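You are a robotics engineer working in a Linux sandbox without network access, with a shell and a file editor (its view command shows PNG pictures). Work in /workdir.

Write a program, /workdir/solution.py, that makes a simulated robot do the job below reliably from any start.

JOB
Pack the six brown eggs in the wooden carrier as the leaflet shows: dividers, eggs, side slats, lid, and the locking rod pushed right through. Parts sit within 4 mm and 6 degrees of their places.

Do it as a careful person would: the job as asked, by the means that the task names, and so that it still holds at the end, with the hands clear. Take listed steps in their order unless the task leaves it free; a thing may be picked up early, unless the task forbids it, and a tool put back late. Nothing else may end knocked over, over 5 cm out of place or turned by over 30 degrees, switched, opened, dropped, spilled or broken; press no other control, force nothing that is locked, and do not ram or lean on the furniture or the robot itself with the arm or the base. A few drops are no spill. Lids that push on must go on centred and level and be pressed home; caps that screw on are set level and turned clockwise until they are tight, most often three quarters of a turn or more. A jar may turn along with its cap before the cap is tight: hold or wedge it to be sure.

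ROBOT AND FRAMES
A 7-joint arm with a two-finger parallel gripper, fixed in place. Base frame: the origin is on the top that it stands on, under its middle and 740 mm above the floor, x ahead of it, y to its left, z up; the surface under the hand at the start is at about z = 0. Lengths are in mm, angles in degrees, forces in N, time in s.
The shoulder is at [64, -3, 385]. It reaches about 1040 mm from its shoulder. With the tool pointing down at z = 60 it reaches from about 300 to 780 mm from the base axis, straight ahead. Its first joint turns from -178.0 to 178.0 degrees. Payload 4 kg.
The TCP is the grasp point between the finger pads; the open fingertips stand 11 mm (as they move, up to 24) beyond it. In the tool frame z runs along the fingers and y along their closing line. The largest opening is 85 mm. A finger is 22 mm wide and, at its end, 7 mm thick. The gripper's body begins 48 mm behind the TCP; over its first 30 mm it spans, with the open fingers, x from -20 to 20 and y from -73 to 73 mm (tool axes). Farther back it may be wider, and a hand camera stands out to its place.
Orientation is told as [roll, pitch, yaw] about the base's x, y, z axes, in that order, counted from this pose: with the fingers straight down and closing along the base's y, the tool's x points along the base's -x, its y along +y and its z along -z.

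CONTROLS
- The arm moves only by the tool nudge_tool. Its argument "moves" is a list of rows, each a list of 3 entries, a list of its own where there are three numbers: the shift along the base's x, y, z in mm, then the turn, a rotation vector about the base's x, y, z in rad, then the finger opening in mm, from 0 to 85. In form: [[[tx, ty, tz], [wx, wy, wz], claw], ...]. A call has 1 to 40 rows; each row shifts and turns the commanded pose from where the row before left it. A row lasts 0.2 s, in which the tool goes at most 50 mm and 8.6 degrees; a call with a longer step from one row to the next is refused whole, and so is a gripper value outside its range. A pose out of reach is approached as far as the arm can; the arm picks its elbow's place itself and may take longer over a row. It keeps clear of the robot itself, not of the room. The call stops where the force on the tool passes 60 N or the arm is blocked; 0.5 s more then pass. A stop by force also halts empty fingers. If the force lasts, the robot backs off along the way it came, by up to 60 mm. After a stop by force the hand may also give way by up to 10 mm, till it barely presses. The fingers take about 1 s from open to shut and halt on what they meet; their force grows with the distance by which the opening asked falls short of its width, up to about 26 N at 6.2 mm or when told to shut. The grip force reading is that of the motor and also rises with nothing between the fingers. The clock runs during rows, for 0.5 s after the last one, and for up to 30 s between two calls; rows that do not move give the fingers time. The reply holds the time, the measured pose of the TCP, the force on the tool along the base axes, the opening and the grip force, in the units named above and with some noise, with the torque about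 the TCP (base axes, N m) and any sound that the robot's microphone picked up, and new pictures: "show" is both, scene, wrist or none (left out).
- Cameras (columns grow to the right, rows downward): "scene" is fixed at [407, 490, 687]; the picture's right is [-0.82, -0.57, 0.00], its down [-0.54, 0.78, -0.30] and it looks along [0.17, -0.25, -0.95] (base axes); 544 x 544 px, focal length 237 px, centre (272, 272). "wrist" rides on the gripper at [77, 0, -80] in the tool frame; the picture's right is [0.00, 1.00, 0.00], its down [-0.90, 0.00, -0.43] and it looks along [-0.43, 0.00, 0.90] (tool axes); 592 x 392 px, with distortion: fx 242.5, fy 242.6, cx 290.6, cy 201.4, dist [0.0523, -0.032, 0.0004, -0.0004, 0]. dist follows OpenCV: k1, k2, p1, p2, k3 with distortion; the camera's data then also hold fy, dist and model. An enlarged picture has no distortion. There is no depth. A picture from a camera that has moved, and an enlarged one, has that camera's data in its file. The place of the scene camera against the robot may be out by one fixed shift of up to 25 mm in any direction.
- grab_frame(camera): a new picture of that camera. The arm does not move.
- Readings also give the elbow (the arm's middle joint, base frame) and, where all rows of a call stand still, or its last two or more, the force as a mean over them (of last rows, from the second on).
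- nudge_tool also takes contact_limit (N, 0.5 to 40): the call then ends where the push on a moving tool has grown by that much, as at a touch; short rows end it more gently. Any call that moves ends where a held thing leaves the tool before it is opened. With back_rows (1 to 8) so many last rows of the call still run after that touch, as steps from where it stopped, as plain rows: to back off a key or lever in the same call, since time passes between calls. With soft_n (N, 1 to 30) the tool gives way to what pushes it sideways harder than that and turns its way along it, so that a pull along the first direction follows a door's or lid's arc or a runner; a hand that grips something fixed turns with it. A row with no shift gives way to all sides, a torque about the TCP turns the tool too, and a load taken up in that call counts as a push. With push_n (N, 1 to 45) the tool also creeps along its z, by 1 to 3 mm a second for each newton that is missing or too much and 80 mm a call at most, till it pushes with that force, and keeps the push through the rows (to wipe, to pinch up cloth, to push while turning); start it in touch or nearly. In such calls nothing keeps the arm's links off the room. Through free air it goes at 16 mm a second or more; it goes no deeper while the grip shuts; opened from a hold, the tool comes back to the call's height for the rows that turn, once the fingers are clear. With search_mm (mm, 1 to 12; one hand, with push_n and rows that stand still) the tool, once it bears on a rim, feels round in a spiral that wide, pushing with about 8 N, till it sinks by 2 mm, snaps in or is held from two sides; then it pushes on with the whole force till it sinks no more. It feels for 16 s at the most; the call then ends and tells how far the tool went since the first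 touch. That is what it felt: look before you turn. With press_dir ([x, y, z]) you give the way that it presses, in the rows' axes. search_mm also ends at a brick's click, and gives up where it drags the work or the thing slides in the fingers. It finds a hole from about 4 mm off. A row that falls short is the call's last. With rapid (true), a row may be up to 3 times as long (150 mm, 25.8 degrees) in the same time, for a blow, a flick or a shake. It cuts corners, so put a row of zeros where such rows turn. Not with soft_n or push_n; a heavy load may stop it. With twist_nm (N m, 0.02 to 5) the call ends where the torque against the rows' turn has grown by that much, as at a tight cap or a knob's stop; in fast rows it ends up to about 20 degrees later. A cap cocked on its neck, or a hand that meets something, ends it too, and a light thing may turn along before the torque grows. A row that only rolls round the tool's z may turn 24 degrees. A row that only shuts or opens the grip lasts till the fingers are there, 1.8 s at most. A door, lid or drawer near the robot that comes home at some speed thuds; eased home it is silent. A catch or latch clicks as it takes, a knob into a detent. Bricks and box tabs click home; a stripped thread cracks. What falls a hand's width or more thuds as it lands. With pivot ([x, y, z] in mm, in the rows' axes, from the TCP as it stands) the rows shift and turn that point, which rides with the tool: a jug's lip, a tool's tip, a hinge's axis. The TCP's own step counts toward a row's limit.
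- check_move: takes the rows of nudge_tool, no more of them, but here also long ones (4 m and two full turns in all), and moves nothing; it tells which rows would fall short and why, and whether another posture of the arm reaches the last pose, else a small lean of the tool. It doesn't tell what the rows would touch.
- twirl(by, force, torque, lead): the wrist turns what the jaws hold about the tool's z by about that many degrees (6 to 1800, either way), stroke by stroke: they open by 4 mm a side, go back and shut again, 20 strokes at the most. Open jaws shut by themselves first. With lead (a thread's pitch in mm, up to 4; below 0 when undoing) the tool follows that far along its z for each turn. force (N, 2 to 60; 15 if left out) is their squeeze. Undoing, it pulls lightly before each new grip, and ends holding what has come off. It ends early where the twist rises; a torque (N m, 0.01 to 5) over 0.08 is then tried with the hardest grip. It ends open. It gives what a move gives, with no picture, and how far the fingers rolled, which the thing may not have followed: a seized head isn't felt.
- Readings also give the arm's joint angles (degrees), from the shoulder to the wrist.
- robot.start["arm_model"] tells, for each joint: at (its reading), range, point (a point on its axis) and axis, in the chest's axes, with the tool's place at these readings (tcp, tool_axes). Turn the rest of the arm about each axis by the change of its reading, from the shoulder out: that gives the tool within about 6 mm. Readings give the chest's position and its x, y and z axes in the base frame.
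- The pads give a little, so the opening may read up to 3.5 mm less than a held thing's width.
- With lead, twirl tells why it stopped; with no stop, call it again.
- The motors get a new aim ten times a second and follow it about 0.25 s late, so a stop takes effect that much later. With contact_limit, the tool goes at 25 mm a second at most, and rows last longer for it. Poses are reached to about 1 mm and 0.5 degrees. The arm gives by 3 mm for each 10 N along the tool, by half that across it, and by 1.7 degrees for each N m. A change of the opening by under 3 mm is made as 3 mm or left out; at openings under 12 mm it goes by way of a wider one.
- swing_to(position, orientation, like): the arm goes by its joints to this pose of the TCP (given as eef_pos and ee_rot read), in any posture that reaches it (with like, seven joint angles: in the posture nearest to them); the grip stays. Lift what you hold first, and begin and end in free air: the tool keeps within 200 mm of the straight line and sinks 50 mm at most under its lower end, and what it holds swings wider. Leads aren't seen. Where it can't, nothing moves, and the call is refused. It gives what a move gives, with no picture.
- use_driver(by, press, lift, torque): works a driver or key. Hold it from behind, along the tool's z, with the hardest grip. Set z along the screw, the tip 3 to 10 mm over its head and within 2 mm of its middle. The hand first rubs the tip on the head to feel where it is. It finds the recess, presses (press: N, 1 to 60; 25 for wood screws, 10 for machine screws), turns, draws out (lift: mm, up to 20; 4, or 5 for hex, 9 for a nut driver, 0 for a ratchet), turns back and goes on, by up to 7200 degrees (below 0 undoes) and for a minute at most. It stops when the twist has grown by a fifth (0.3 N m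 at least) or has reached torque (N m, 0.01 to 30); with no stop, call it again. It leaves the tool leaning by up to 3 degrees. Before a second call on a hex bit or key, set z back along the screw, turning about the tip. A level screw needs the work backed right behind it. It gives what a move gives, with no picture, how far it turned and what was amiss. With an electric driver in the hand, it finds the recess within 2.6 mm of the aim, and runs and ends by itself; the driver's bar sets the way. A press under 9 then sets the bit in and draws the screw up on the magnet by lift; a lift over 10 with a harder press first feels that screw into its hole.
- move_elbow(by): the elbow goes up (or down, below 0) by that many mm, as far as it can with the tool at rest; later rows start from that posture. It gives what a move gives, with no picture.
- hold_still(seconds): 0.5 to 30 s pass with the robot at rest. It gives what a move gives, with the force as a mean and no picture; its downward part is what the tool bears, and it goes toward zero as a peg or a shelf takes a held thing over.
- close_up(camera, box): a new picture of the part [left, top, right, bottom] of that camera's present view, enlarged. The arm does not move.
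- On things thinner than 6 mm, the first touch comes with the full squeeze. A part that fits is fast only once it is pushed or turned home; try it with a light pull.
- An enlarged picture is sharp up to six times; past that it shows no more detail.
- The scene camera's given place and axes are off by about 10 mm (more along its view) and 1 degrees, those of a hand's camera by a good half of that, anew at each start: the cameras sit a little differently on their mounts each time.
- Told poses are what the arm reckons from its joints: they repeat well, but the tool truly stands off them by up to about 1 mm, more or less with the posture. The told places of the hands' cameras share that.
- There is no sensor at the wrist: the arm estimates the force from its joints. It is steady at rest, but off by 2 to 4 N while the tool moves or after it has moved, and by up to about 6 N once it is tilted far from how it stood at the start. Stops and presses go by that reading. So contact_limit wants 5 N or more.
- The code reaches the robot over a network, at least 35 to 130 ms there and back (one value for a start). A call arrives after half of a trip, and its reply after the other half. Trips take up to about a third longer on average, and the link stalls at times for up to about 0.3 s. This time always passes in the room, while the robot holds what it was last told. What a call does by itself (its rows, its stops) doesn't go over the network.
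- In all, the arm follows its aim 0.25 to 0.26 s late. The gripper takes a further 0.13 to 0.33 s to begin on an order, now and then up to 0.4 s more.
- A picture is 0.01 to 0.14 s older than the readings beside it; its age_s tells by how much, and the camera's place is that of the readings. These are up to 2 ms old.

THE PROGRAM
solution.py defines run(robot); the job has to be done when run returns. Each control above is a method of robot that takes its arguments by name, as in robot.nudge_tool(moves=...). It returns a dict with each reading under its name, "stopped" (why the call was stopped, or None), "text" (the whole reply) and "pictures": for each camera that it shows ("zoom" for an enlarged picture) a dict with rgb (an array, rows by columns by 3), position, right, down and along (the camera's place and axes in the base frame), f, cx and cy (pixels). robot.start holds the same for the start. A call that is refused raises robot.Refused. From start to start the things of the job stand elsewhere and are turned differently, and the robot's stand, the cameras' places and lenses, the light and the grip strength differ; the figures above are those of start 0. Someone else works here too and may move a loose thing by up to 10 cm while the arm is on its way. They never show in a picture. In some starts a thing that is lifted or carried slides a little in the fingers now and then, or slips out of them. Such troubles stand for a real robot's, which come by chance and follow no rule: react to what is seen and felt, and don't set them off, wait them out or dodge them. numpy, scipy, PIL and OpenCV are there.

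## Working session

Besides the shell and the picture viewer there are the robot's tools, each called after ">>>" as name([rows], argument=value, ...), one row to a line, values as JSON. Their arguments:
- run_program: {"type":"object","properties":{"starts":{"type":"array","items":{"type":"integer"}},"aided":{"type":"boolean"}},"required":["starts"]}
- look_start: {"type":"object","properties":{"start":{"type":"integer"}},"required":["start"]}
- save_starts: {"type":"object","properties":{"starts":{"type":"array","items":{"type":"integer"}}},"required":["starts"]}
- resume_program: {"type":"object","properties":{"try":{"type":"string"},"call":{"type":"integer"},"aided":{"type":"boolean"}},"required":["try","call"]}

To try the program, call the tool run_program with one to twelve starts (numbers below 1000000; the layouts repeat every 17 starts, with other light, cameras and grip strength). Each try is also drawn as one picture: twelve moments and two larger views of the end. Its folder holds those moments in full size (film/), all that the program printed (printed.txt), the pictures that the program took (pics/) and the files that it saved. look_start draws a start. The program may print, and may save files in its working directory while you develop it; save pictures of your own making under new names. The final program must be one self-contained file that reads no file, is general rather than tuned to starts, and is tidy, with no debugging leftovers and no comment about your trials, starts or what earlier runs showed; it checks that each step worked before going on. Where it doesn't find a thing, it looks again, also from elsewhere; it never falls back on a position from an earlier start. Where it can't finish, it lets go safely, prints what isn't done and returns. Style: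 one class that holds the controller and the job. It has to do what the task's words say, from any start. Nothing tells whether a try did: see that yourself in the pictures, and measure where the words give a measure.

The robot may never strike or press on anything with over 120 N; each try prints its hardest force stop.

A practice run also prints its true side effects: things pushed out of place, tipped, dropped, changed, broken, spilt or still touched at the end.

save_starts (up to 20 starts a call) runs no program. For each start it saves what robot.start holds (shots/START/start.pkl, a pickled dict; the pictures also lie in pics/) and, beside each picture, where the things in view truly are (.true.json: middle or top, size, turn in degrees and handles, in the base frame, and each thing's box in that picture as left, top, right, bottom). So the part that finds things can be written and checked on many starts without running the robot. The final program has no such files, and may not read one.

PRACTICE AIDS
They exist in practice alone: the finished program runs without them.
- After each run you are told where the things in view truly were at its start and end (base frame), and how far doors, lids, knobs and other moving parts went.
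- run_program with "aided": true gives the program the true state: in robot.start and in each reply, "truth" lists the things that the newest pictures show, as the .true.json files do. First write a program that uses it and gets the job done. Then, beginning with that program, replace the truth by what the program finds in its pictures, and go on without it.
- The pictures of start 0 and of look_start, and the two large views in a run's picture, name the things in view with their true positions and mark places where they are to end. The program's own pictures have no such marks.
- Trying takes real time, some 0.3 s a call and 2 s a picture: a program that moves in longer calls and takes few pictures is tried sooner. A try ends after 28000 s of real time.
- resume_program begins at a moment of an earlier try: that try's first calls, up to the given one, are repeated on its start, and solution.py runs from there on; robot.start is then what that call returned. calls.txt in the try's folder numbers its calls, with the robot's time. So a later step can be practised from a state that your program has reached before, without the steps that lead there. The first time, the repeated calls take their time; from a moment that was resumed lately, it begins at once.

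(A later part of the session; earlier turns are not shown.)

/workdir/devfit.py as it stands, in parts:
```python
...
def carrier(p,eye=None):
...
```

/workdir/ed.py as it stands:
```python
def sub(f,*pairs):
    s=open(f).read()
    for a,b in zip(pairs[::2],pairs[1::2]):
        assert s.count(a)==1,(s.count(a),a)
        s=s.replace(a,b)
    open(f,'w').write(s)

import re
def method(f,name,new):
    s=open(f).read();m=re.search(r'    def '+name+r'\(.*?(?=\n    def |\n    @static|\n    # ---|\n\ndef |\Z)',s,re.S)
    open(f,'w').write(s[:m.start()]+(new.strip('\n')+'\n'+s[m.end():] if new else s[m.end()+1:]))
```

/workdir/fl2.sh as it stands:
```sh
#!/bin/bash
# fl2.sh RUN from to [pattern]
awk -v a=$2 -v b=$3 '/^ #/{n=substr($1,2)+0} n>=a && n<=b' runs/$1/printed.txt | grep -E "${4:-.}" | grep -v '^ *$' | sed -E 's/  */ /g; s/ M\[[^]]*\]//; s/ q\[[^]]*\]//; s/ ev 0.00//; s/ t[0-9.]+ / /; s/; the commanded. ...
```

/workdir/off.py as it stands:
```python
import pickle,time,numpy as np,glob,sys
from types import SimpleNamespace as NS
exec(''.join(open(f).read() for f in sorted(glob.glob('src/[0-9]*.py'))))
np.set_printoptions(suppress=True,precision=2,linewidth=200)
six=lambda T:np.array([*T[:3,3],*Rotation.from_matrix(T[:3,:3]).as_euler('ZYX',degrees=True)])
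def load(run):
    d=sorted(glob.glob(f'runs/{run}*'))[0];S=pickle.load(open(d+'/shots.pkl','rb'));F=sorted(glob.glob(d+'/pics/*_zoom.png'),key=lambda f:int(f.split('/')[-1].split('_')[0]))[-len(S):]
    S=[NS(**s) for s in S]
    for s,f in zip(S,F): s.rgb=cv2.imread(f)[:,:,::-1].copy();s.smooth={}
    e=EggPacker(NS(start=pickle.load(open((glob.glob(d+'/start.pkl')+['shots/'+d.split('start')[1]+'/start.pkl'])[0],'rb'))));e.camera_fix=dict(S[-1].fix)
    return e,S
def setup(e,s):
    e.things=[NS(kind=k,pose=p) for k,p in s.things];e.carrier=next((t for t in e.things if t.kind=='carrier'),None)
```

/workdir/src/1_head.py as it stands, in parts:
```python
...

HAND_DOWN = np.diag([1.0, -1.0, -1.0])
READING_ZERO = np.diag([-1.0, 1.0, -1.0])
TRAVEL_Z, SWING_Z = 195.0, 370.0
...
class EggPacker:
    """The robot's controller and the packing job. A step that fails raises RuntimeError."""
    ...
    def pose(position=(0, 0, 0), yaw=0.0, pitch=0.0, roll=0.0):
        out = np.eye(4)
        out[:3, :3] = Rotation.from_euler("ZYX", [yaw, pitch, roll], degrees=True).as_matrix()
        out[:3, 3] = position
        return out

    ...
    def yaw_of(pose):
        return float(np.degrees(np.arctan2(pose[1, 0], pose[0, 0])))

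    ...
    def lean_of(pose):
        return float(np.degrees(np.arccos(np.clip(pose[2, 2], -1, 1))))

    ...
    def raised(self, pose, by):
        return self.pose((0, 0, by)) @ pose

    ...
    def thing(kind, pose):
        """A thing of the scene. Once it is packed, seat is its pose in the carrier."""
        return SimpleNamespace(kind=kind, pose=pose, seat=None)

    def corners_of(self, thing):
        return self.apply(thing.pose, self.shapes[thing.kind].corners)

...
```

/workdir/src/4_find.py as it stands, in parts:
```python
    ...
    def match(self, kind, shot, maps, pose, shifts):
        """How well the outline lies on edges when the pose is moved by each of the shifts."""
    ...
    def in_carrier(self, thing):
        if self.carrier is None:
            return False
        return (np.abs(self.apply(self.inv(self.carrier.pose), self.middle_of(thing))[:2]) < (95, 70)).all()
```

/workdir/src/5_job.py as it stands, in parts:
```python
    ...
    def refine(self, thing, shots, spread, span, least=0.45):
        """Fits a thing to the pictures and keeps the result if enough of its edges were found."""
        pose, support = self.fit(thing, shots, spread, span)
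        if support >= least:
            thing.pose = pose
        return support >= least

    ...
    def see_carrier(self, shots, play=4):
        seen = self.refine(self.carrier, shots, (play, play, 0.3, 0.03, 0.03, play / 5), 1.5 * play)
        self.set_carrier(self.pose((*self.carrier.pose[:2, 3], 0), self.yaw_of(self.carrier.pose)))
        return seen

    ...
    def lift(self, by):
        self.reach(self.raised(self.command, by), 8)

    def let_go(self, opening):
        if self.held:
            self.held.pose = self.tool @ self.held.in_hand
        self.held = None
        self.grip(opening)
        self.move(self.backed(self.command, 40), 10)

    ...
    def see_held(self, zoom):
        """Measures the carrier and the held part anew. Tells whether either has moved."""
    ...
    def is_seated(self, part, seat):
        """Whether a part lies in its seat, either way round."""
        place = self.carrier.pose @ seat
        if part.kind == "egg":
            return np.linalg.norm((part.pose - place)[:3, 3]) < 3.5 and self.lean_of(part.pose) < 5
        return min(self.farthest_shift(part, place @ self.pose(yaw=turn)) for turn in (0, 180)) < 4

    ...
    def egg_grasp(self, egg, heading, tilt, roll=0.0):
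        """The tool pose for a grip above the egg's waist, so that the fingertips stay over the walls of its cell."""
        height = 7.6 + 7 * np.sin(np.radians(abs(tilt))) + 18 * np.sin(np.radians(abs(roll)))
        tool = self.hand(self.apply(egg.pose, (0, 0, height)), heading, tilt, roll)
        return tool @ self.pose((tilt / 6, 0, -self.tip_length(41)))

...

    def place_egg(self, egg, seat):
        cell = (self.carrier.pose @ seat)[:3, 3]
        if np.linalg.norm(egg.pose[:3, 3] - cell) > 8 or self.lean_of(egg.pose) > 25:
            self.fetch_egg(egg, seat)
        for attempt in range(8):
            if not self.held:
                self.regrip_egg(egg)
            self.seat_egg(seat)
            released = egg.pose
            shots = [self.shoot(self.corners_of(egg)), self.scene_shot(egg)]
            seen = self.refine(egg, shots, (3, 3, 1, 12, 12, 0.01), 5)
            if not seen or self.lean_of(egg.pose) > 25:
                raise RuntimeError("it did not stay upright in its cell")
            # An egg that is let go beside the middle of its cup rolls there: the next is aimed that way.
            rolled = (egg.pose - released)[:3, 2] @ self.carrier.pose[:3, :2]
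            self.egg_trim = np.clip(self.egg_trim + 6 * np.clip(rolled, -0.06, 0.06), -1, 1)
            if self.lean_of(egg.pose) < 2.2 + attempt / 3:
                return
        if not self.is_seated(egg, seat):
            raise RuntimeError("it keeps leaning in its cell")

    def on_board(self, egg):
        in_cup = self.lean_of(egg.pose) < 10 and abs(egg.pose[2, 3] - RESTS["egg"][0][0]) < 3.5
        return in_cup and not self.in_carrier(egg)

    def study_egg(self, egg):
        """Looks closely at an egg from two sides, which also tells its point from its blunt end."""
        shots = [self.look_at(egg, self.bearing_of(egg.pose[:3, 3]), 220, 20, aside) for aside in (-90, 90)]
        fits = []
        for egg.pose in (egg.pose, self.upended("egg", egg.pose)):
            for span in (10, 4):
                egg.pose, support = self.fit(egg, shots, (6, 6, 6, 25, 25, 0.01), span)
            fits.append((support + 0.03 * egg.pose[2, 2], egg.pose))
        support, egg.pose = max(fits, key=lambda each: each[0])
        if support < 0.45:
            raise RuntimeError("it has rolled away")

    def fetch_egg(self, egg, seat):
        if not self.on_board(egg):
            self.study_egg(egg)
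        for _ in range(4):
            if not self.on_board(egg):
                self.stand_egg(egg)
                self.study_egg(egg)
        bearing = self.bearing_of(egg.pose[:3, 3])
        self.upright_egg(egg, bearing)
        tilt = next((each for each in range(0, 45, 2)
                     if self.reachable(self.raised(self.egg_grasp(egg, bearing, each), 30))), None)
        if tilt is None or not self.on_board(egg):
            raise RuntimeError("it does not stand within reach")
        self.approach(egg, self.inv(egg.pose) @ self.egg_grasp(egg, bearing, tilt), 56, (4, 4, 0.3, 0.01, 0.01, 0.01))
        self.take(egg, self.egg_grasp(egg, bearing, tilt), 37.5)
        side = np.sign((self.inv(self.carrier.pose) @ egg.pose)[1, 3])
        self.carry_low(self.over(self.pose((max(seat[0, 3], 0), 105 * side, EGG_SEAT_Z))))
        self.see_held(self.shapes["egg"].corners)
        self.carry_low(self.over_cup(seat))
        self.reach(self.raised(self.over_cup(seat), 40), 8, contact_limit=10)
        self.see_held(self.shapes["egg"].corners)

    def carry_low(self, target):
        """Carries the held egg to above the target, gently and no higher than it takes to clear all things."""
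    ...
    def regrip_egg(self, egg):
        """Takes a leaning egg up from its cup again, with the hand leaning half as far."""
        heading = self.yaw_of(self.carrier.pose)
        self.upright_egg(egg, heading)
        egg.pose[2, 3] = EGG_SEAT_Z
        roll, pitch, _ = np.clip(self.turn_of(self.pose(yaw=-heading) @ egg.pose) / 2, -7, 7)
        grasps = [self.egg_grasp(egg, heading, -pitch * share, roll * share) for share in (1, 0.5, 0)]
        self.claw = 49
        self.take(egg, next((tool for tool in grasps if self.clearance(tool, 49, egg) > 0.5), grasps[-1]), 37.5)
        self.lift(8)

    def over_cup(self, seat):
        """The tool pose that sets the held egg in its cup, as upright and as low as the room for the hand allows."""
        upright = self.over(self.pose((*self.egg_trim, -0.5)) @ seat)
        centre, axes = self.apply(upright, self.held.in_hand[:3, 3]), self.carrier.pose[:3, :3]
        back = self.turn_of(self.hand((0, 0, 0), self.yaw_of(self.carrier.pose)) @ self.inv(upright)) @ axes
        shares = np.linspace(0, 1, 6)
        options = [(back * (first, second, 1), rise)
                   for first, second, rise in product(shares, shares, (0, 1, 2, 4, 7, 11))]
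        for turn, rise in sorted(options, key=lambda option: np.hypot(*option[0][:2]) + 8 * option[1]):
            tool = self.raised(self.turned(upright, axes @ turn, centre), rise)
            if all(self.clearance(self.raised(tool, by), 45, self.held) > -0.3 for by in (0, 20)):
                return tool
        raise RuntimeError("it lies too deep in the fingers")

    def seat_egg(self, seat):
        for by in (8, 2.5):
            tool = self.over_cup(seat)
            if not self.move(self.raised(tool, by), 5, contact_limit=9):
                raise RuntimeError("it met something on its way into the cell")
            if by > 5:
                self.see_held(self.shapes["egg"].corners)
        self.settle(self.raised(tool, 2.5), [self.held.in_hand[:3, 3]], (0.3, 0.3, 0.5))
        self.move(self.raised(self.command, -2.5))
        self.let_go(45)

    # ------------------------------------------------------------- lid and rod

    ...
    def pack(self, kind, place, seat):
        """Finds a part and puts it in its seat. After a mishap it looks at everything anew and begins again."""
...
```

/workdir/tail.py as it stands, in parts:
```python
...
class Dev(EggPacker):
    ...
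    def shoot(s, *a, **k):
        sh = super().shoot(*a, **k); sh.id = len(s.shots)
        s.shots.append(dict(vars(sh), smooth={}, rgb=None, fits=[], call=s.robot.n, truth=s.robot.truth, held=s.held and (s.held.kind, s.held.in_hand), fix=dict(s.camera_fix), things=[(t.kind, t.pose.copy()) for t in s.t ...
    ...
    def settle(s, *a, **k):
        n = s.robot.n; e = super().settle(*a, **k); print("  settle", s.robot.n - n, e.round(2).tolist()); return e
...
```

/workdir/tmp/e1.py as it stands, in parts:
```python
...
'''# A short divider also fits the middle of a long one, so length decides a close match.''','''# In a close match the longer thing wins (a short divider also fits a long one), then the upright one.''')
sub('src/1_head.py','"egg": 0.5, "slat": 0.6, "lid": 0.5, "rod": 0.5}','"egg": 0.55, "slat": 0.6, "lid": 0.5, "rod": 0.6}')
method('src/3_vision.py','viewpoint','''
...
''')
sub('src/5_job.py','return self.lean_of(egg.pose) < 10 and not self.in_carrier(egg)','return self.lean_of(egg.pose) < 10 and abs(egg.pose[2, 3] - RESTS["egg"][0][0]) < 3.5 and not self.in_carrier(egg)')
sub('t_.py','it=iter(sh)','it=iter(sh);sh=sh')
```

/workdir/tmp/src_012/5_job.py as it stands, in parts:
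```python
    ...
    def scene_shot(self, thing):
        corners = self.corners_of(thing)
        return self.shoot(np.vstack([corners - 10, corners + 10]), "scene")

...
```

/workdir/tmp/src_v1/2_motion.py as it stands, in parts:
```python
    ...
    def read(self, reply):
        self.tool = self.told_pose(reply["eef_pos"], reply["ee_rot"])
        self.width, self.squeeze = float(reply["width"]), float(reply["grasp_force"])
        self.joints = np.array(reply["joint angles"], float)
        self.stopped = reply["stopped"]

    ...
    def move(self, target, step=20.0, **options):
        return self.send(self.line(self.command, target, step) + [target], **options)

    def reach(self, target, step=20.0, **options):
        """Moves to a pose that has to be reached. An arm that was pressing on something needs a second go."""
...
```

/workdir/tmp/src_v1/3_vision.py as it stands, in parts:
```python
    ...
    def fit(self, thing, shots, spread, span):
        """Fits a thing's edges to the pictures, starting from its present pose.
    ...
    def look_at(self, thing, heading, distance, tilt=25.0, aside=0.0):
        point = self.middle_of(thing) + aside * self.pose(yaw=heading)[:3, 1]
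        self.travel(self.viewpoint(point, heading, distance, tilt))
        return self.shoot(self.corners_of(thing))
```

```bash
cd /workdir && cat > eg4.py <<'EOF'
import pickle,glob,sys,numpy as np,re
for d in sum([sorted(glob.glob(f'runs/{r}_*')) for r in sys.argv[1:]],[]):
    try: S=pickle.load(open(d+'/shots.pkl','rb'))
    except Exception: continue
    res=[(l.split()[1],int(l.split()[-1])) for l in open(d+'/printed.txt') if l.startswith('RESULT')]
    eg=[c for k,c in res if k=='egg']
    if not eg: continue
    print(d[5:],' '.join(k[:2]+str(c) for k,c in res[3:]))
    cells=[(x,y) for x in(-57.85,0,57.85) for y in(-28.85,28.85)]
    out=[]
    for n,c0 in enumerate(eg):
        last=None;o=[]
        for s in S:
            if s['call']<c0-2: continue
            C=[p for k,p in s['things'] if k=='carrier']
            if not C: continue
            p=(C[0]@(*cells[n],35,1))[:3]
            T=[t['tilt'] for t in s['truth'] if t['name']=='brown egg' and np.linalg.norm(t['centre']-p)<8]
            if T and (last is None or abs(T[0]-last)>1): last=T[0];o.append(f"{last}@{s['call']}" if o else str(last))
        out.append(' '.join(o))
    print('    ',' | '.join(out))
EOF
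python3 eg4.py 014 015 016 017 018 019; python3 ev.py 019 600 | grep -E "start(10|20)"
```

```text
015_start11 eg289 eg331 eg386 eg621 eg953
     2 6@368 4@935 | 2 7@368 9@935 | 3 | 2 11@901 23@935 | 3
016_start18 eg240 eg294 eg364 eg407 eg470 eg622 sl666 sl708 li756 ro827
     1 5@331 | 3 | 0 2@447 | 2 | 3 5@542 | 2
016_start20 eg454 eg491 eg531
     0 | 2 | 2
016_start22 eg250 eg306 eg345 eg419 eg506 eg637 sl675 sl711 li777
     2 | 0 | 0 | 1 | 2 | 1
016_start25 eg248 eg310 eg345 eg383 eg438 eg496 sl536 sl580 li626 ro703
     1 | 1 | 2 | 0 | 2 | 3
016_start33 eg243 eg281 eg321 eg358 eg398 eg539 sl584 sl626 li666
     2 | 2 | 1 | 1 | 2 | 2
018_start40 eg602 eg737 eg1115
     2 8@436 | 3 | 1 | 2 | 1 | 2
018_start42 eg774 eg1292 eg1762
     3 | 1 | 1 | 4 | 3 | 13
018_start43 eg777 eg1081 eg1367
     2 | 1 | 2 | 3 | 2 | 1
019_start10 eg228 eg265 eg328 eg367 eg408 eg470 sl509 sl551 li649 ro713
     2 12@308 | 1 6@308 | 1 | 1 | 0 | 2
019_start13 eg249 eg341 eg379 eg418 eg474 eg533 sl575 sl616 li650 ro727
     1 | 1 | 1 | 1 | 2 | 0
019_start17 eg246 eg307 eg344 eg381 eg480 eg613
     1 | 1 3@573 | 2 | 1 | 2 | 4
019_start20 eg242 eg279 eg401 eg440 eg499 eg794 sl839 sl983 li1018 ro1081
     3 9@315 11@476 | 0 4@315 6@781 | 1 3@760 | 1 3@760 | 2 | 3 1@828
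019_start41 eg228 eg270 eg312 eg351 eg429 eg467 sl508 sl547 li591 ro675
     1 | 1 | 0 | 0 | 3 | 1
019_start6 eg320 eg357 eg398 eg460 eg517 eg557 sl597 sl635 li669 ro734
     1 | 1 | 1 | 1 | 2 | 3
019_start10 +long106 +short141 +short179 +egg228 +egg265 +egg328 +egg367 +egg408 +egg470 +slat509 +slat551 SLIP@573z134 [490,31,87]y47t0 +lid649 +rod713 DONE
019_start20 +long105 +short146 +short184 +egg242 +egg279 SLIP@324z74 [529,67,34]y77t10 SLIP@386z66 +egg401 +egg440 +egg499 SLIP@514z114 [792,242,33]y91t97 STAND551 STAND592 SLIP@718z73 [529,68,35]y77t3 +egg794 +slat839 T866:arm did not get to [560.  56. 12 [351,-71,21]y32t90 LAY906 +slat983 +lid1018 +rod1081 DONE
```

```bash
cd /workdir; ./fl2.sh 019_start10 281 310 '#|TRUTH|fit carrier' 150 | sed 's/stopped in row/STOP/' | cut -c1-120; ./fl2.sh 019_start20 298 318 '#|TRUTH|fit carrier' 150| sed 's/stopped in row/STOP/' | cut -c1-120
```

```text
 #281 nudge p[745.7,160.2,65.8] r[0.2,0.2,-166.7] F[-0.3,0.4,0.3] w37.6 g11.9 
 #282 nudge p[745.7,160.2,65.8] r[0.2,0.2,-166.7] F[-0.3,0.3,0.3] w37.6 g23.1 
 #283 nudge p[745.4,160.4,135.1] r[0.2,0.2,-166.7] F[0.0,1.5,0.5] w37.6 g23.1 
 #284 nudge p[565.6,-38.9,134.6] r[0.2,0.1,-132.9] F[-0.3,0.5,-1.1] w37.6 g22.9 
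 fit carrier [83,84,85] see_carrier sup 0.8 d[-0.2 -0.0 -0.1 0.0 0. -0.0] -> [488.8 32.4 -0.1 47.0 0. -0.0] 
 #288 nudge p[565.6,-38.8,134.6] r[0.2,0.1,-132.9] F[-0.3,0.5,-1.1] w37.6 g22.9 
 #289 nudge p[509.9,11.5,134.7] r[-0.5,0.9,-132.9] F[-0.2,1.8,0.0] w37.2 g23.4 
 #290 nudge p[510.4,12.1,103.3] r[-0.5,0.9,-132.9] F[0.6,1.3,0.2] w37.2 g22.3 
 TRUTH brown egg [510,12,74] 79.0 1
 fit carrier [86,87,88] see_carrier sup 0.8 d[0.4 -0.0 0.1 -0.0 0.0 -0.0] -> [489.2 32.6 0.1 47.0 0.0 -0.0] 
 #294 nudge p[511.7,12.5,71.8] r[-1.1,0.0,-132.9] F[0.7,2.0,-0.9] w37.2 g22.5 
 TRUTH brown egg [511,12,43] 79.0 2
 fit carrier [89,90,91] see_carrier sup 0.8 d[-0.2 0.2 -0.2 0.0 0. -0.0] -> [488.8 32.6 -0.2 47.0 0. -0.0] 
 #298 nudge p[509.4,11.8,65.2] r[-0.3,1.4,-132.9] F[-0.9,0.1,1.2] w37.2 g22.9 
 #299 nudge p[509.5,11.8,65.3] r[-0.3,1.4,-132.9] F[-0.9,0.1,1.2] w37.2 g23.8 
 #300 nudge p[510.4,12.1,65.1] r[-0.3,1.4,-132.9] F[1.3,1.6,-0.7] w37.2 g22.4 
 #301 nudge p[509.8,11.5,65.4] r[-0.3,1.4,-132.9] F[-0.5,1.1,-0.7] w37.2 g23.4 
 #302 nudge p[510.2,11.8,65.0] r[-0.4,1.4,-132.9] F[0.7,1.6,-0.2] w37.2 g23.3 
 #303 nudge p[510.3,11.8,65.1] r[-0.4,1.4,-132.9] F[0.7,1.6,1.8] w37.2 g22.9 
 #304 nudge p[510.1,11.9,65.8] r[-0.3,1.4,-132.9] F[1.0,1.4,0.7] w37.2 g22.8 
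 #305 nudge p[509.8,12.0,63.8] r[-0.3,1.5,-132.9] F[1.2,2.0,0.8] w37.2 g23.0 
 #306 nudge p[509.7,12.0,62.8] r[-0.3,1.5,-132.9] F[-0.5,0.3,0.6] w45.2 g0.0 
 #307 nudge p[509.5,11.0,103.4] r[-0.3,1.5,-132.9] F[-0.9,1.3,0.3] w45.2 g0.1 
 TRUTH brown egg [470,-31,34] 81.0 12
 TRUTH brown egg [509,11,34] 74.0 10
 TRUTH brown egg [428,9,35] 89.0 6
 #310 nudge p[510.0,4.2,87.4] r[-4.6,5.6,-133.1] F[0.5,2.4,1.0] w49.1 g0.1 
 #300 nudge p[588.8,22.1,135.1] r[0.1,0.0,-128.0] F[0.9,-0.2,-0.5] w37.2 g22.2 
 #301 nudge p[528.2,67.7,135.4] r[-0.1,1.6,-127.9] F[1.1,0.6,0.0] w37.2 g22.3 
 #302 nudge p[528.2,67.7,103.1] r[-0.1,1.6,-127.9] F[1.1,0.4,-0.4] w37.2 g22.2 
 TRUTH brown egg [529,68,74] 80.0 0
 fit carrier [92,93,94] see_carrier sup 0.8 d[0.1 -0.1 0.0 0. -0. 0. ] -> [506.1 86.1 0.0 52.0 -0. 0. ] 
 #306 nudge p[528.4,67.5,70.5] r[-0.1,1.6,-127.9] F[0.4,-0.6,-0.1] w37.2 g22.3 
 TRUTH brown egg [530,68,42] 80.0 0
 fit carrier [95,96,97] see_carrier sup 0.8 d[-0.1 0.1 -0.0 -0. 0.0 -0. ] -> [505.9 86.1 -0.0 52.0 0.0 -0. ] 
 #310 nudge p[528.4,67.4,65.3] r[-0.5,2.2,-128.0] F[-0.1,0.2,-0.2] w37.2 g22.5 
 #311 nudge p[528.2,67.4,65.0] r[-0.5,2.2,-128.0] F[-0.1,0.2,-0.1] w37.2 g22.0 
 #312 nudge p[528.1,67.3,63.7] r[-0.6,2.1,-127.9] F[-0.8,-0.4,2.0] w37.2 g21.8 
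 #313 nudge p[528.2,67.3,62.9] r[-0.6,2.1,-128.0] F[0.0,0.2,0.7] w44.8 g0.0 
 #314 nudge p[527.3,66.1,103.2] r[-0.6,2.2,-127.9] F[-0.5,-0.7,-0.3] w44.8 g0.0 
 TRUTH brown egg [494,22,34] 81.0 9
 TRUTH brown egg [529,67,35] 78.0 7
 TRUTH brown egg [448,58,35] 89.0 4
 #317 nudge p[527.8,63.8,87.2] r[-1.7,3.7,-128.0] F[0.0,-0.4,0.5] w48.9 g0.1 
 #318 nudge p[528.4,65.3,65.3] r[-1.7,3.7,-128.0] F[0.7,0.3,2.1] w48.9 g0.1 
```

```bash
cd /workdir && cat > eg5.py <<'EOF'
import glob,sys,re,numpy as np
R=[]
for d in sum([sorted(glob.glob(f'runs/{r}_*')) for r in sys.argv[1:]],[]):
    calls=[];n=0;held=None
    for l in open(d+'/printed.txt'):
        if l.startswith('RESULT egg'): n+=1
        m=re.match(r' #(\d+) nudge t\S+ p\[([^\]]*)\] r\[([^\]]*)\] F\[([^\]]*)\].* w([\d.]+)',l)
        if m: calls.append((eval(m[2]),eval(m[3]),eval(m[4]),float(m[5])))
        m=re.match(r'\s*fit egg \[([\d, ]+)\] (\w+) sup ([\d.]+).*-> \[([^\]]*)\]( hand \[([^\]]*)\])?',l)
        if m and m[2]=='see_held': held=np.array(m[6].split(),float)
        if m and m[2] in('place_egg','see_egg') and held is not None:
            v=np.array(m[4].split(),float); k=max(i for i,c in enumerate(calls) if c[3]<41); c=calls[k+1]
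            tilt=abs(c[1][1]); tip=c[0][2]-22.3*np.cos(np.radians(tilt))-11*np.sin(np.radians(tilt))-28*np.sin(np.radians(abs(c[1][0])))
            R.append((n,tip,tilt,np.hypot(v[4],v[5]),held[2],v[4],v[5])); held=None
R=np.array(R); print(len(R))
for name,sel in (('near',R[:,0]<4),('far',R[:,0]>=4)):
  for lo,hi in ((30,40.3),(40.3,40.8),(40.8,41.3),(41.3,42),(42,43),(43,60)):
    x=R[sel&(R[:,1]>lo)&(R[:,1]<=hi),3]; print(name,lo,len(x),np.sort(x.round().astype(int)))
EOF
python3 eg5.py 016 019 023
```

```text
193
near 30 15 [ 0  0  1  1  1  2  2  2  3  4  4  5  5  9 15]
near 40.3 16 [0 0 0 1 1 1 1 1 1 2 2 2 2 2 4 6]
near 40.8 13 [0 1 1 1 1 2 2 2 2 2 3 3 4]
near 41.3 27 [0 0 0 0 1 1 1 1 1 1 1 1 1 1 2 2 2 2 2 2 2 3 3 3 4 5 6]
near 42 21 [0 1 1 1 1 1 1 1 1 1 1 1 1 2 2 2 2 2 3 3 3]
near 43 1 [4]
far 30 16 [ 1  1  3  3  3  3  3  3  3  4  4  4  6  6  6 17]
far 40.3 11 [0 1 2 2 2 3 4 4 4 5 5]
far 40.8 11 [0 2 3 4 4 5 5 5 5 6 7]
far 41.3 19 [ 1  1  2  2  2  2  2  2  2  3  3  3  3  4  6  6  8  8 11]
far 42 38 [1 1 1 2 2 2 2 2 2 2 2 2 3 3 3 3 3 3 3 3 4 4 4 4 4 4 4 4 4 5 5 5 5 5 6 6 8
 9]
far 43 5 [3 4 4 5 9]
```

```bash
cd /workdir && python3 - <<'EOF'
from ed import *
f='src/5_job.py'
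method(f,'place_egg','''
    def place_egg(self, egg, seat):
        cell = (self.carrier.pose @ seat)[:3, 3]
        if np.linalg.norm(egg.pose[:3, 3] - cell) > 8 or self.lean_of(egg.pose) > 25:
            self.fetch_egg(egg, seat)
        for _ in range(6):
            if not self.held:
                self.regrip_egg(egg)
            self.seat_egg(seat)
            released = egg.pose
            if self.see_eggs([egg]) or self.lean_of(egg.pose) > 25:
                raise RuntimeError("it did not stay upright in its cell")
            # An egg that is let go beside the middle of its cup rolls there: the next is aimed that way.
            rolled = (egg.pose - released)[:3, 2] @ self.carrier.pose[:3, :2]
            self.egg_trim = np.clip(self.egg_trim + 6 * np.clip(rolled, -0.06, 0.06), -1, 1)
            if self.is_seated(egg, seat):
                return
        raise RuntimeError("it keeps leaning in its cell")

    def see_eggs(self, eggs):
        """Measures eggs in their cells from three slanting sides. Gives those that were not to be seen."""
        shots = []
        for turn, tilt in EGG_VIEWS:
            self.see_carrier([self.look_at(self.carrier, self.yaw_of(self.carrier.pose) + turn, 260, tilt)])
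            shots.append([self.shoot(self.corners_of(egg)) for egg in eggs])
        shots.append([self.scene_shot(egg) for egg in eggs])
        return [egg for egg, *views in zip(eggs, *shots) if not self.refine(egg, views, (3, 3, 1, 12, 12, 0.01), 5)]

    def straighten_eggs(self):
        """Looks over the packed eggs, and packs anew any that has been jolted out of its seat."""
        for _ in range(12):
            eggs = [thing for thing in self.things if thing.kind == "egg"]
            amiss = self.see_eggs(eggs) or [egg for egg in eggs if not self.is_seated(egg, egg.seat)]
            if not amiss:
                return
            seat, amiss[0].seat = amiss[0].seat, None
            self.pack("egg", self.place_egg, seat)
        raise RuntimeError("an egg keeps leaning in its cell")
''')
method(f,'seat_egg','''
    def seat_egg(self, seat):
        """Measures the held egg above its cell, where both cameras see it well, and sets it down."""
        self.reach(self.raised(self.over_cup(seat), 40), 8, contact_limit=10)
        self.see_held(self.shapes["egg"].corners)
        tool = self.over_cup(seat)
        if not all(self.move(self.raised(tool, by), 5, contact_limit=9) for by in (35, 2.5)):
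            raise RuntimeError("it met something on its way into the cell")
        self.settle(self.raised(tool, 2.5), [self.held.in_hand[:3, 3]], (0.3, 0.3, 0.5))
        self.move(self.raised(self.command, -2.5))
        self.let_go(45)
''')
sub(f,'''        self.carry_low(self.over_cup(seat))
        self.reach(self.raised(self.over_cup(seat), 40), 8, contact_limit=10)
        self.see_held(self.shapes["egg"].corners)
''','''        self.carry_low(self.over_cup(seat))
''','> -0.3 for by in (0, 20))','> -0.3 for by in (-1.2, 20))','height = 7.6 + 7','height = 8.4 + 7',
'''grasps[-1]), 37.5)
        self.lift(8)''','''grasps[-1]), 37.5)
        self.lift(20)''','self.lean_of(part.pose) < 5\n','self.lean_of(part.pose) < 3.5\n')
sub('src/1_head.py','\nHAND_DOWN =','EGG_VIEWS = [(-45, -15), (-135, -15)]\n\nHAND_DOWN =')
EOF
cat > var.py <<'EOF'
KINDS = ("long", "short", "egg")
ORACLE = False
SEED = 11
LOW = False
DROPS = {}
_rng = np.random.default_rng()
_pack = Dev.pack
def _p(s, kind, place, seat):
    if kind == "egg": seat = seat @ s.pose(pitch=_rng.uniform(-5, 5), roll=_rng.uniform(-3, 3))
    if kind == "lid":
        EGG_VIEWS[:] = [(-15, -5), (-45, -15), (-90, -15), (-135, -15), (-160, -5)]
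        print("REVIEW"); s.see_eggs([t for t in s.things if t.kind == "egg"])
    _pack(s, kind, place, seat)
Dev.pack = _p
Dev.is_seated = lambda s, part, seat: s.in_carrier(part) and s.lean_of(part.pose) < 20 if part.kind == "egg" else EggPacker.is_seated(s, part, seat)
EOF
./mk.sh tail.py var.py
```

```text
(no output)
```

>>> run_program(starts=[42,17,102,107], aided=true)

```text
start 42: the program ran to its end; ended at 1027 s after 634 calls; force stops 0; side effects: none; picture: runs/025_start42/film.png
truly, at the start (base frame, mm): egg carrier middle [470.0, 81.0, 64.0], turned 24.0 degrees; long divider middle [319.0, -140.0, 24.0], turned 29.0 degrees; short divider middle [358.0, -210.0, 24.0], turned 29.0 degrees; side slat middle [299.0, -106.0, 26.0], turned 29.0 degrees; short divider middle [338.0, -175.0, 24.0], turned 29.0 degrees; side slat middle [279.0, -71.0, 26.0], turned 29.0 degrees; brown egg middle [642.0, 147.0, 37.0], turned 49.0 degrees; brown egg middle [691.0, 203.0, 37.0], turned 49.0 degrees; brown egg middle [741.0, 259.0, 37.0], turned 49.0 degrees; brown egg middle [698.0, 97.0, 37.0], turned 49.0 degrees; brown egg middle [748.0, 153.0, 37.0], turned 49.0 degrees; brown egg middle [797.0, 210.0, 37.0], turned 49.0 degrees; carrier lid middle [626.0, 390.0, 15.0], turned 21.0 degrees; locking rod middle [227.0, 25.0, 28.0], turned -43.0 degrees; carrier leaflet middle [238.0, 292.0, 133.0], turned 49.0 degrees
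truly, at the end (base frame, mm):

start 17: the program ran to its end; ended at 1752 s after 861 calls; force stops 0; side effects: none; picture: runs/025_start17/film.png
truly, at the start (base frame, mm): egg carrier middle [544.0, 84.0, 64.0], turned 24.0 degrees; long divider middle [366.0, -116.0, 24.0], turned 66.0 degrees; short divider middle [439.0, -148.0, 24.0], turned 66.0 degrees; side slat middle [329.0, -99.0, 26.0], turned 66.0 degrees; short divider middle [403.0, -132.0, 24.0], turned 66.0 degrees; side slat middle [293.0, -83.0, 26.0], turned 66.0 degrees; brown egg middle [672.0, 210.0, 37.0], turned 47.0 degrees; brown egg middle [723.0, 265.0, 37.0], turned 47.0 degrees; brown egg middle [774.0, 320.0, 37.0], turned 47.0 degrees; brown egg middle [726.0, 159.0, 37.0], turned 47.0 degrees; brown egg middle [778.0, 214.0, 37.0], turned 47.0 degrees; brown egg middle [829.0, 269.0, 37.0], turned 47.0 degrees; carrier lid middle [623.0, 415.0, 15.0], turned 21.0 degrees; locking rod middle [292.0, 65.0, 28.0], turned -44.0 degrees; carrier leaflet middle [278.0, 243.0, 133.0], turned 45.0 degrees; rod rest middle [291.0, 64.0, 15.0], turned 46.0 degrees
truly, at the end (base frame, mm): egg carrier middle [544.0, 83.0, 64.0], turned 24.0 degrees; long divider middle [545.0, 84.0, 26.0], turned 24.0 degrees; short divider middle [457.0, -155.0, 24.0], turned 66.0 degrees; side slat middle [340.0, -118.0, 26.0], turned 66.0 degrees; short divider middle [423.0, -134.0, 24.0], turned 66.0 degrees; side slat middle [308.0, -90.0, 26.0], turned 66.0 degrees; brown egg middle [672.0, 210.0, 37.0], turned 47.0 degrees; brown egg middle [723.0, 265.0, 37.0], turned 47.0 degrees; brown egg middle [774.0, 320.0, 37.0], turned 47.0 degrees; brown egg middle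 [726.0, 159.0, 37.0], turned 47.0 degrees; brown egg middle [778.0, 214.0, 37.0], turned 47.0 degrees; brown egg middle [829.0, 269.0, 37.0], turned 47.0 degrees; carrier lid middle [623.0, 415.0, 15.0], turned 21.0 degrees; locking rod middle [292.0, 65.0, 28.0], turned -44.0 degrees; slotted board middle [382.0, -122.0, 9.0], turned 66.0 degrees; rod rest middle [291.0, 64.0, 15.0], turned 46.0 degrees

start 102: the program ran to its end; ended at 767 s after 508 calls; force stops 0; side effects: none; picture: runs/025_start102/film.png
truly, at the start (base frame, mm): egg carrier middle [544.0, 83.0, 64.0], turned 24.0 degrees; long divider middle [366.0, -116.0, 24.0], turned 66.0 degrees; short divider middle [439.0, -148.0, 24.0], turned 66.0 degrees; side slat middle [329.0, -99.0, 26.0], turned 66.0 degrees; short divider middle [403.0, -132.0, 24.0], turned 66.0 degrees; side slat middle [293.0, -83.0, 26.0], turned 66.0 degrees; brown egg middle [672.0, 210.0, 37.0], turned 47.0 degrees; brown egg middle [723.0, 265.0, 37.0], turned 47.0 degrees; brown egg middle [774.0, 320.0, 37.0], turned 47.0 degrees; brown egg middle [726.0, 159.0, 37.0], turned 47.0 degrees; brown egg middle [778.0, 214.0, 37.0], turned 47.0 degrees; brown egg middle [829.0, 269.0, 37.0], turned 47.0 degrees; carrier lid middle [623.0, 415.0, 15.0], turned 21.0 degrees; locking rod middle [292.0, 64.0, 28.0], turned -44.0 degrees; slotted board middle [366.0, -116.0, 9.0], turned 66.0 degrees; rod rest middle [291.0, 64.0, 15.0], turned 46.0 degrees
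truly, at the end (base frame, mm):

start 107: the program ran to its end; ended at 722 s after 489 calls; force stops 0; side effects: none; picture: runs/025_start107/film.png
truly, at the start (base frame, mm): egg carrier middle [447.0, 58.0, 64.0], turned 17.0 degrees; long divider middle [297.0, -185.0, 24.0], turned 47.0 degrees; short divider middle [355.0, -240.0, 24.0], turned 47.0 degrees; side slat middle [267.0, -158.0, 26.0], turned 47.0 degrees; short divider middle [326.0, -213.0, 24.0], turned 47.0 degrees; side slat middle [238.0, -131.0, 26.0], turned 47.0 degrees; brown egg middle [637.0, 171.0, 37.0], turned 35.0 degrees; brown egg middle [698.0, 214.0, 37.0], turned 35.0 degrees; brown egg middle [759.0, 257.0, 37.0], turned 35.0 degrees; brown egg middle [680.0, 110.0, 37.0], turned 35.0 degrees; brown egg middle [741.0, 153.0, 37.0], turned 35.0 degrees; brown egg middle [803.0, 196.0, 37.0], turned 35.0 degrees; carrier lid middle [613.0, 348.0, 15.0], turned 42.0 degrees; locking rod middle [186.0, -48.0, 28.0], turned -45.0 degrees; carrier leaflet middle [275.0, 283.0, 133.0], turned 46.0 degrees; egg board middle [719.0, 183.0, 7.0], turned 35.0 degrees
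truly, at the end (base frame, mm): egg carrier middle [447.0, 58.0, 64.0], turned 17.0 degrees; long divider middle [447.0, 58.0, 26.0], turned 17.0 degrees; short divider middle [475.0, 66.0, 26.0], turned -73.0 degrees; side slat middle [267.0, -158.0, 26.0], turned 47.0 degrees; short divider middle [419.0, 50.0, 26.0], turned -73.0 degrees; side slat middle [238.0, -131.0, 26.0], turned 47.0 degrees; brown egg middle [399.0, 15.0, 35.0], turned 34.0 degrees; brown egg middle [454.0, 31.0, 35.0], turned 34.0 degrees; brown egg middle [510.0, 48.0, 35.0], turned 31.0 degrees; brown egg middle [383.0, 69.0, 35.0], turned 41.0 degrees; brown egg middle [438.0, 86.0, 35.0], turned 39.0 degrees; brown egg middle [493.0, 103.0, 35.0], turned 37.0 degrees; carrier lid middle [613.0, 348.0, 15.0], turned 42.0 degrees; locking rod middle [186.0, -48.0, 28.0], turned -45.0 degrees; carrier leaflet middle [275.0, 283.0, 133.0], turned 46.0 degrees; rod rest middle [185.0, -48.0, 15.0], turned 45.0 degrees
```

```bash
cd /workdir; python3 ev.py 025 1300; python3 eg4.py 025; cat > tmp/e5.py <<'EOF'
import sys;sys.path.insert(0,'.')
from off import *
import re,itertools
E={}
for run in ('025_start42','025_start102','025_start107'):
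    e,S=load(run)
    for l in open(f'runs/{run}/printed.txt').read().split('REVIEW')[1].split('\n'):
        m=re.match(r'\s*fit egg \[([\d, ]+)\].*-> \[([^\]]*)\]',l)
        if not m: continue
        sh=[S[int(x)] for x in m[1].split(',')]; v=np.array(m[2].split(),float); setup(e,sh[0]); e.camera_fix=dict(sh[0].fix)
        egg=min([t for t in e.things if t.kind=='egg'],key=lambda t:np.linalg.norm(t.pose[:3,3]-v[:3])); egg.pose=e.pose(egg.pose[:3,3],v[3])
        T=[t['tilt'] for s in sh for t in s.truth if t['name']=='brown egg' and np.linalg.norm(t['centre']-v[:3])<6][0]
        for c in [(1,3,5),(0,2,5),(2,4,5),(0,2,4,5),(1,3),(0,1,2,3,4,5),(2,5),(1,5),(3,5),(0,2,4)]:
            p,sup=e.fit(egg,[sh[i] for i in c],(3,3,1,12,12,.01),5); E.setdefault(c,[]).append((e.lean_of(p)-T,sup,T))
for c,x in E.items():
    x=np.array(x); print(c,'rms %.2f'%np.sqrt((x[:,0]**2).mean()),x[:,0].min().round(1),x[:,0].max().round(1),'sup',x[:,1].min().round(2))
print(x[:,2])
EOF
python3 tmp/e5.py
```

```text
025_start10 +long113 +short148 +short185 +egg238 +egg281 +egg329 +egg369 +egg409 +egg460 REVIEW DONE
025_start10 +long101 +short136 +short180 +egg227 +egg267 +egg309 +egg351 +egg394 +egg441 REVIEW DONE
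025_start17 +long106 SLIP@118z164 [409,-127,28]y68t162 REFUSED swing_to {'position': [345.6, -122.5, 195.0], 'orien REFUSED swing_to {'position': [519.9, -129.2, 195.0], 'orien REFUSED swing_to {'position': [534.0, -125.8, 195.0], 'orien REFUSED swing_to {'position': [555.9, -114.9, 195.0], 'orien REFUSED swing_to {'position': [563.7, -107.2, 195.0], 'orien REFUSED swing_to {'position': [569.6, -43.2, 195.0], 'orient REFUSED swing_to {'position': [508.2, 92.7, 195.0], 'orienta T196:arm was stopped on its way (None REFUSED swing_to {'position': [562.2, -106.4, 195.1], 'orien REFUSED swing_to {'position': [541.4, -121.4, 195.1], 'orien REFUSED swing_to {'position': [532.0, -124.7, 195.1], 'orien REFUSED swing_to {'position': [497.0, -130.5, 195.0], 'orien REFUSED swing_to {'position': [320.1, -119.3, 195.0], 'orien [409,-128,24]y66t164 REFUSED swing_to {'position': [347.3, -123.5, 195.0], 'orien REFUSED swing_to {'position': [521.3, -128.9, 195.0], 'orien REFUSED swing_to {'position': [535.3, -125.4, 195.0], 'orien REFUSED swing_to {'position': [557.2, -114.2, 195.0], 'orien REFUSED swing_to {'position': [564.9, -106.4, 195.0], 'orien REFUSED swing_to {'position': [570.3, -42.1, 195.0], 'orient REFUSED swing_to {'position': [507.6, 93.8, 195.0], 'orienta T259:arm was stopped on its way (None
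025_start42 +long107 +short143 +short184 +egg250 +egg293 +egg334 SLIP@348z134 [507,-77,19]y-124t97 +egg444 +egg486 STAND498 REFUSED swing_to {'position': [694.3, 163.7, 195.0], 'orient REFUSED swing_to {'position': [676.4, 203.7, 195.0], 'orient +egg586 REVIEW DONE
025_start102 eg238 eg281 eg329 eg369 eg409 eg460
     5 | 3 | 5 | 3 | 1 | 
025_start107 eg227 eg267 eg309 eg351 eg394 eg441
     7 | 4 | 8 | 1 | 5 | 1
025_start42 eg250 eg293 eg334 eg444 eg486 eg586
     2 | 2 | 1 | 1 | 6 | Traceback (most recent call last):
  File "/workdir/tmp/e5.py", line 12, in <module>
    T=[t['tilt'] for s in sh for t in s.truth if t['name']=='brown egg' and np.linalg.norm(t['centre']-v[:3])<6][0]
      ~~~~~~~~~~~~~~~~~~~~~~~~~~~~~~~~~~~~~~~~~~~~~~~~~~~~~~~~~~~~~~~~~~~~~~~~~~~~~~~~~~~~~~~~~~~~~~~~~~~~~~~~~~^^^
IndexError: list index out of range
```

```bash
cd /workdir && python3 - <<'EOF'
from ed import *
sub('tmp/e5.py',"<6][0]\n","<6]\n        if not T: print('none',l[:140]); continue\n        T=T[0]\n")
EOF
python3 tmp/e5.py
```

```text
none   fit egg [166, 173, 180, 187, 194, 200] see_eggs sup 0.93 ev 0.00 d[ 0.2  -0.12 -0.55  0.09  4.94  1.83] -> [511.43 128.26  34.16  23.88   
none   fit egg [135, 142, 149, 156, 163, 169] see_eggs sup 0.92 ev 0.00 d[ 0.71  0.03 -0.17 -0.   -0.05  2.39] -> [585.34 133.21  34.47  24.22   
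(1, 3, 5) rms 0.67 -0.9 1.6 sup 0.88
(0, 2, 5) rms 0.58 -0.9 1.1 sup 0.91
(2, 4, 5) rms 0.71 -0.9 1.4 sup 0.88
(0, 2, 4, 5) rms 0.61 -1.0 1.2 sup 0.91
(1, 3) rms 0.76 -1.2 1.4 sup 0.83
(0, 1, 2, 3, 4, 5) rms 0.55 -0.8 1.0 sup 0.9
(2, 5) rms 0.95 -0.6 2.5 sup 0.89
(1, 5) rms 0.73 -1.3 1.3 sup 0.86
(3, 5) rms 1.21 -1.0 2.6 sup 0.83
(0, 2, 4) rms 0.44 -0.7 1.0 sup 0.92
[2. 1. 1. 1. 6. 1. 3. 5. 3. 5. 7. 5. 1. 8. 1. 5.]
```

```bash
cd /workdir && awk '/^ #/{n=substr($1,2)+0} n>=160 && n<=199' runs/025_start17/printed.txt | grep -E '^ #|REFUSED|Trouble' | sed -E 's/ F\[[^]]*\] M\[[^]]*\]//; s/ t[0-9.]+ / /; s/, /,/g; s/.like.*\]\}//; s/.like.: \[[-0-9.,]*//' | cut -c1-330; grep -E "Trouble|Stopped" runs/025_start17/printed.txt | cut -c1-130
```

```text
 #160 swing p[760.8,167.4,247.3] r[0.0,14.0,-160.7] w85.2 g0.1 q[12,54,0,50,-1,61,6]  
 #161 swing p[783.1,148.9,249.6] r[0.1,9.8,-160.7] w85.2 g0.1 q[10,62,0,32,-1,75,8]  
 #163 swing p[717.0,337.2,250.6] r[0.1,9.8,-160.7] w85.2 g0.1 q[28,62,1,32,0,75,-8]  
 #165 nudge p[717.1,337.1,250.5] r[0.1,9.9,-160.7] w24.5 g0.0 q[28,62,1,32,0,75,-8]  
 #166 swing p[718.9,182.7,241.1] r[0.6,12.1,-152.4] w24.5 g0.0 q[14,50,-1,59,-1,57,13]  
 #167 swing p[665.5,25.7,229.1] r[1.3,14.4,-142.5] w24.5 g0.2 q[-2,41,0,82,-10,45,45]  
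 #168 swing p[542.8,-97.8,215.8] r[2.5,17.4,-130.6] w24.5 g0.0 q[-22,32,-1,104,-25,37,89]  
 #169 swing p[363.5,-137.3,199.9] r[3.9,20.8,-116.5] w24.5 g0.0 q[-44,25,0,126,-36,36,138]  
 #170 swing p[312.3,-129.2,194.7] r[4.3,21.9,-112.1] w24.5 g0.1 q[-48,23,3,132,140,-37,-27]  
 #171 swing p[312.4,-129.4,194.8] r[4.3,21.9,-112.1] w24.5 g0.1 q[-48,23,3,132,140,-37,-27]  
 #172 nudge p[312.5,-129.0,170.7] r[4.3,21.9,-112.2] w24.5 g0.1 q[-49,28,1,134,136,-32,-22]  
 #174 nudge p[312.9,-128.8,90.6] r[4.3,21.9,-112.2] w24.5 g0.1 q[-59,44,-12,135,121,-14,-4]  
 #176 nudge p[315.4,-126.6,62.7] r[4.3,21.9,-112.2] w24.5 g0.0 q[-65,51,-20,134,116,-6,1]  
 #177 nudge p[320.5,-119.7,43.2] r[4.3,21.9,-112.1] w24.5 g0.0 q[-69,57,-28,134,115,3,3]  
 #178 nudge p[320.3,-119.4,43.1] r[4.2,21.9,-112.1] w4.8 g37.1 q[-69,57,-28,134,115,2,3]  
 #179 nudge p[318.8,-119.0,83.3] r[4.3,21.9,-112.1] w4.8 g36.7 q[-60,46,-16,135,116,-11,0]  
 #180 nudge p[318.2,-119.2,195.3] r[4.3,21.9,-112.1] w4.8 g37.5 q[-44,23,5,133,138,-37,-27]  
REFUSED swing_to {'position': [345.6,-122.5,195.0],'orientation': [4.1,22.0,-119.0], it found no way there; nothing moved
 #182 nudge p[346.4,-122.4,195.1] r[4.1,21.9,-118.9] w4.8 g36.5 q[-42,24,3,132,135,-34,-34]  
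 #183 swing p[372.2,-124.6,194.1] r[3.9,21.9,-125.4] w4.8 g37.1 q[-39,24,4,130,131,-33,-40]  
 #184 swing p[444.5,-131.2,195.4] r[3.7,22.2,-145.2] w4.8 g36.9 q[-31,26,2,126,125,-24,-62]  
REFUSED swing_to {'position': [519.9,-129.2,195.0],'orientation': [2.7,22.0,-171.8], it found no way there; nothing moved
 #186 nudge p[520.3,-128.3,194.7] r[2.6,22.1,-171.7] w4.8 g37.0 q[-10,29,14,120,122,-18,-96]  
REFUSED swing_to {'position': [534.0,-125.8,195.0],'orientation': [2.5,22.0,-178.4], it found no way there; nothing moved
 #188 nudge p[534.6,-125.1,195.3] r[2.4,22.1,-178.2] w4.8 g36.7 q[-3,30,19,118,122,-18,-106]  
REFUSED swing_to {'position': [555.9,-114.9,195.0],'orientation': [2.1,22.0,168.4], it found no way there; nothing moved
 #190 nudge p[555.8,-114.3,195.0] r[2.2,21.9,168.6] w4.8 g36.8 q[11,34,32,115,124,-19,-128]  
REFUSED swing_to {'position': [563.7,-107.2,195.0],'orientation': [2.0,22.0,161.8], it found no way there; nothing moved
 #192 nudge p[563.3,-106.7,194.5] r[2.0,21.9,161.8] w4.8 g36.5 q[17,36,38,114,127,-21,-140]  
REFUSED swing_to {'position': [569.6,-43.2,195.0],'orientation': [1.1,22.0,128.8], it found no way there; nothing moved
 #194 nudge p[569.4,-43.4,195.0] r[1.2,21.9,129.0] w4.8 g36.7 q[51,74,94,106,105,-67,-175]  
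REFUSED swing_to {'position': [508.2,92.7,195.0],'orientation': [0.0,21.9,89.2], it found no way there; nothing moved
 #196 nudge p[566.6,-38.3,195.1] r[1.1,21.9,127.5] w4.8 g36.6 q[50,84,105,106,98,-81,-175]  {'out of reach,approached as far as the arm can': 'row 1 (row 1: joint 7 at its end (1 is at the shoulder); short by 13.0 mm and 3.0 degrees)'}
Trouble with the short divider: the arm was stopped on its way (None).
REFUSED swing_to {'position': [562.2,-106.4,195.1],'orientation': [2.0,21.9,162.5], it found no way there; nothing moved
 #198 nudge p[562.3,-106.9,195.2] r[1.9,22.1,162.2] w4.8 g37.0 q[38,78,100,115,86,-81,-118]  
REFUSED swing_to {'position': [541.4,-121.4,195.1],'orientation': [2.4,21.9,177.6], it found no way there; nothing moved
Trouble with the short divider: the arm was stopped on its way (stopped in row 5: the held thing left the tool; the commanded pose
Trouble with the short divider: the arm was stopped on its way (None).
Trouble with the short divider: the arm was stopped on its way (None).
Trouble with the short divider: the arm was stopped on its way (None).
Trouble with the short divider: the arm was stopped on its way (None).
Trouble with the short divider: it does not go into its slots.
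Trouble with the short divider: it does not go into its slots.
Trouble with the short divider: the arm did not get to [ 330. -124.   83.] (stopped in row 6: the held thing left the tool; the co
Trouble with the short divider: it lies too far askew in the fingers.
Trouble with the short divider: it does not go into its slots.
Stopped: the short divider could not be put in its place. Not done: short divider, short divider, egg, egg, egg, egg, egg, egg, si
```

```bash
cd /workdir && grep -m1 REFUSED runs/025_start17/printed.txt | cut -c200-; ./fl2.sh 025_start17 118 232 'cand|noted|FIND|TRUTH (short|side)' 260 | grep -v -E "egg|lid|rod|board"; grep -c REFUSED runs/02[0-5]*/printed.txt runs/01[89]*/printed.txt | grep -v ":0"
```

```text
718, 143.758992574 it found no way there; nothing moved
 TRUTH short divider [409,-127,28] 68.0 162
 cand [36,37,38] rack*:0.7[366,-115,0,66,0,0] rack:0.5[244,59,0,135,0,0] rack:0.5[403,-131,0,66,0,0] rack:0.4[439,-148,0,66,0,0] rack:0.3[298,-85,0,66,0,0] rack:0.3[319,-94,0,66,0,0] rack:0.2[343,-159,0,155,0,0] rack:0.1[342,-48,0,155,0,0] rack:0.1[300,-142,0,
 noted rack [366.4 -115.6 -0.4 66.1 -0.0 -0.0]
 cand [36,37,38] slat*:0.9[292,-82,9,66,0,0] long:0.7[332,-93,9,66,0,-4] short:0.6[330,-99,9,66,0,-4] short*:0.6[440,-147,9,66,0,-1] short:0.5[403,-131,9,67,0,6] slat*:0.4[329,-99,9,66,0,0] short:0.3[364,-116,9,66,0,9] long:0.2[438,-150,9,66,0,-1] long:0.2[402
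 noted slat [292.6 -82.7 9.8 66.1 -0.0 0.8]
 noted short [330.3 -99.0 9.7 66.1 -0.0 -4. ]
 noted short [440.3 -147.9 9.7 66.0 -0.0 -1.9]
FIND short 5
 TRUTH side slat [331,-99,26] 66.0 0
 TRUTH short divider [409,-128,24] 66.0 164
 cand [52,53,54] rack*:0.7[367,-115,0,66,0,0] rack:0.5[404,-132,0,66,0,0] rack:0.5[243,59,0,136,0,0] rack:0.4[441,-148,0,66,0,0] rack:0.3[319,-94,0,66,0,0] rack:0.3[294,-83,0,66,0,0] rack:0.2[434,-90,0,156,0,0] rack:0.2[343,-159,0,155,0,0] rack:0.2[343,-49,0,1
 noted rack [367.6 -115.9 -0.4 66.1 -0.0 0. ]
 cand [52,53,54] slat*:0.8[293,-83,9,66,0,0] long:0.7[329,-104,9,66,0,-4] short*:0.6[405,-127,9,66,0,5] short:0.6[331,-100,9,66,0,-4] short*:0.5[441,-148,9,66,0,-2] slat*:0.3[331,-98,9,66,0,0] long:0.3[291,-88,9,66,0,-3] short:0.3[293,-84,9,66,0,-3] long:0.2[4
 noted slat [293.9 -83.3 9.8 66.2 -0.0 0.7]
 noted short [405.3 -127.8 9.5 66.1 -0.0 5.6]
 noted short [331.3 -100.0 9.6 66.0 -0.0 -4.1]
FIND short 5
runs/020_start49/printed.txt:12
runs/025_start17/printed.txt:50
runs/025_start42/printed.txt:2
runs/018_start40/printed.txt:1
runs/018_start42/printed.txt:4
runs/018_start43/printed.txt:4
```

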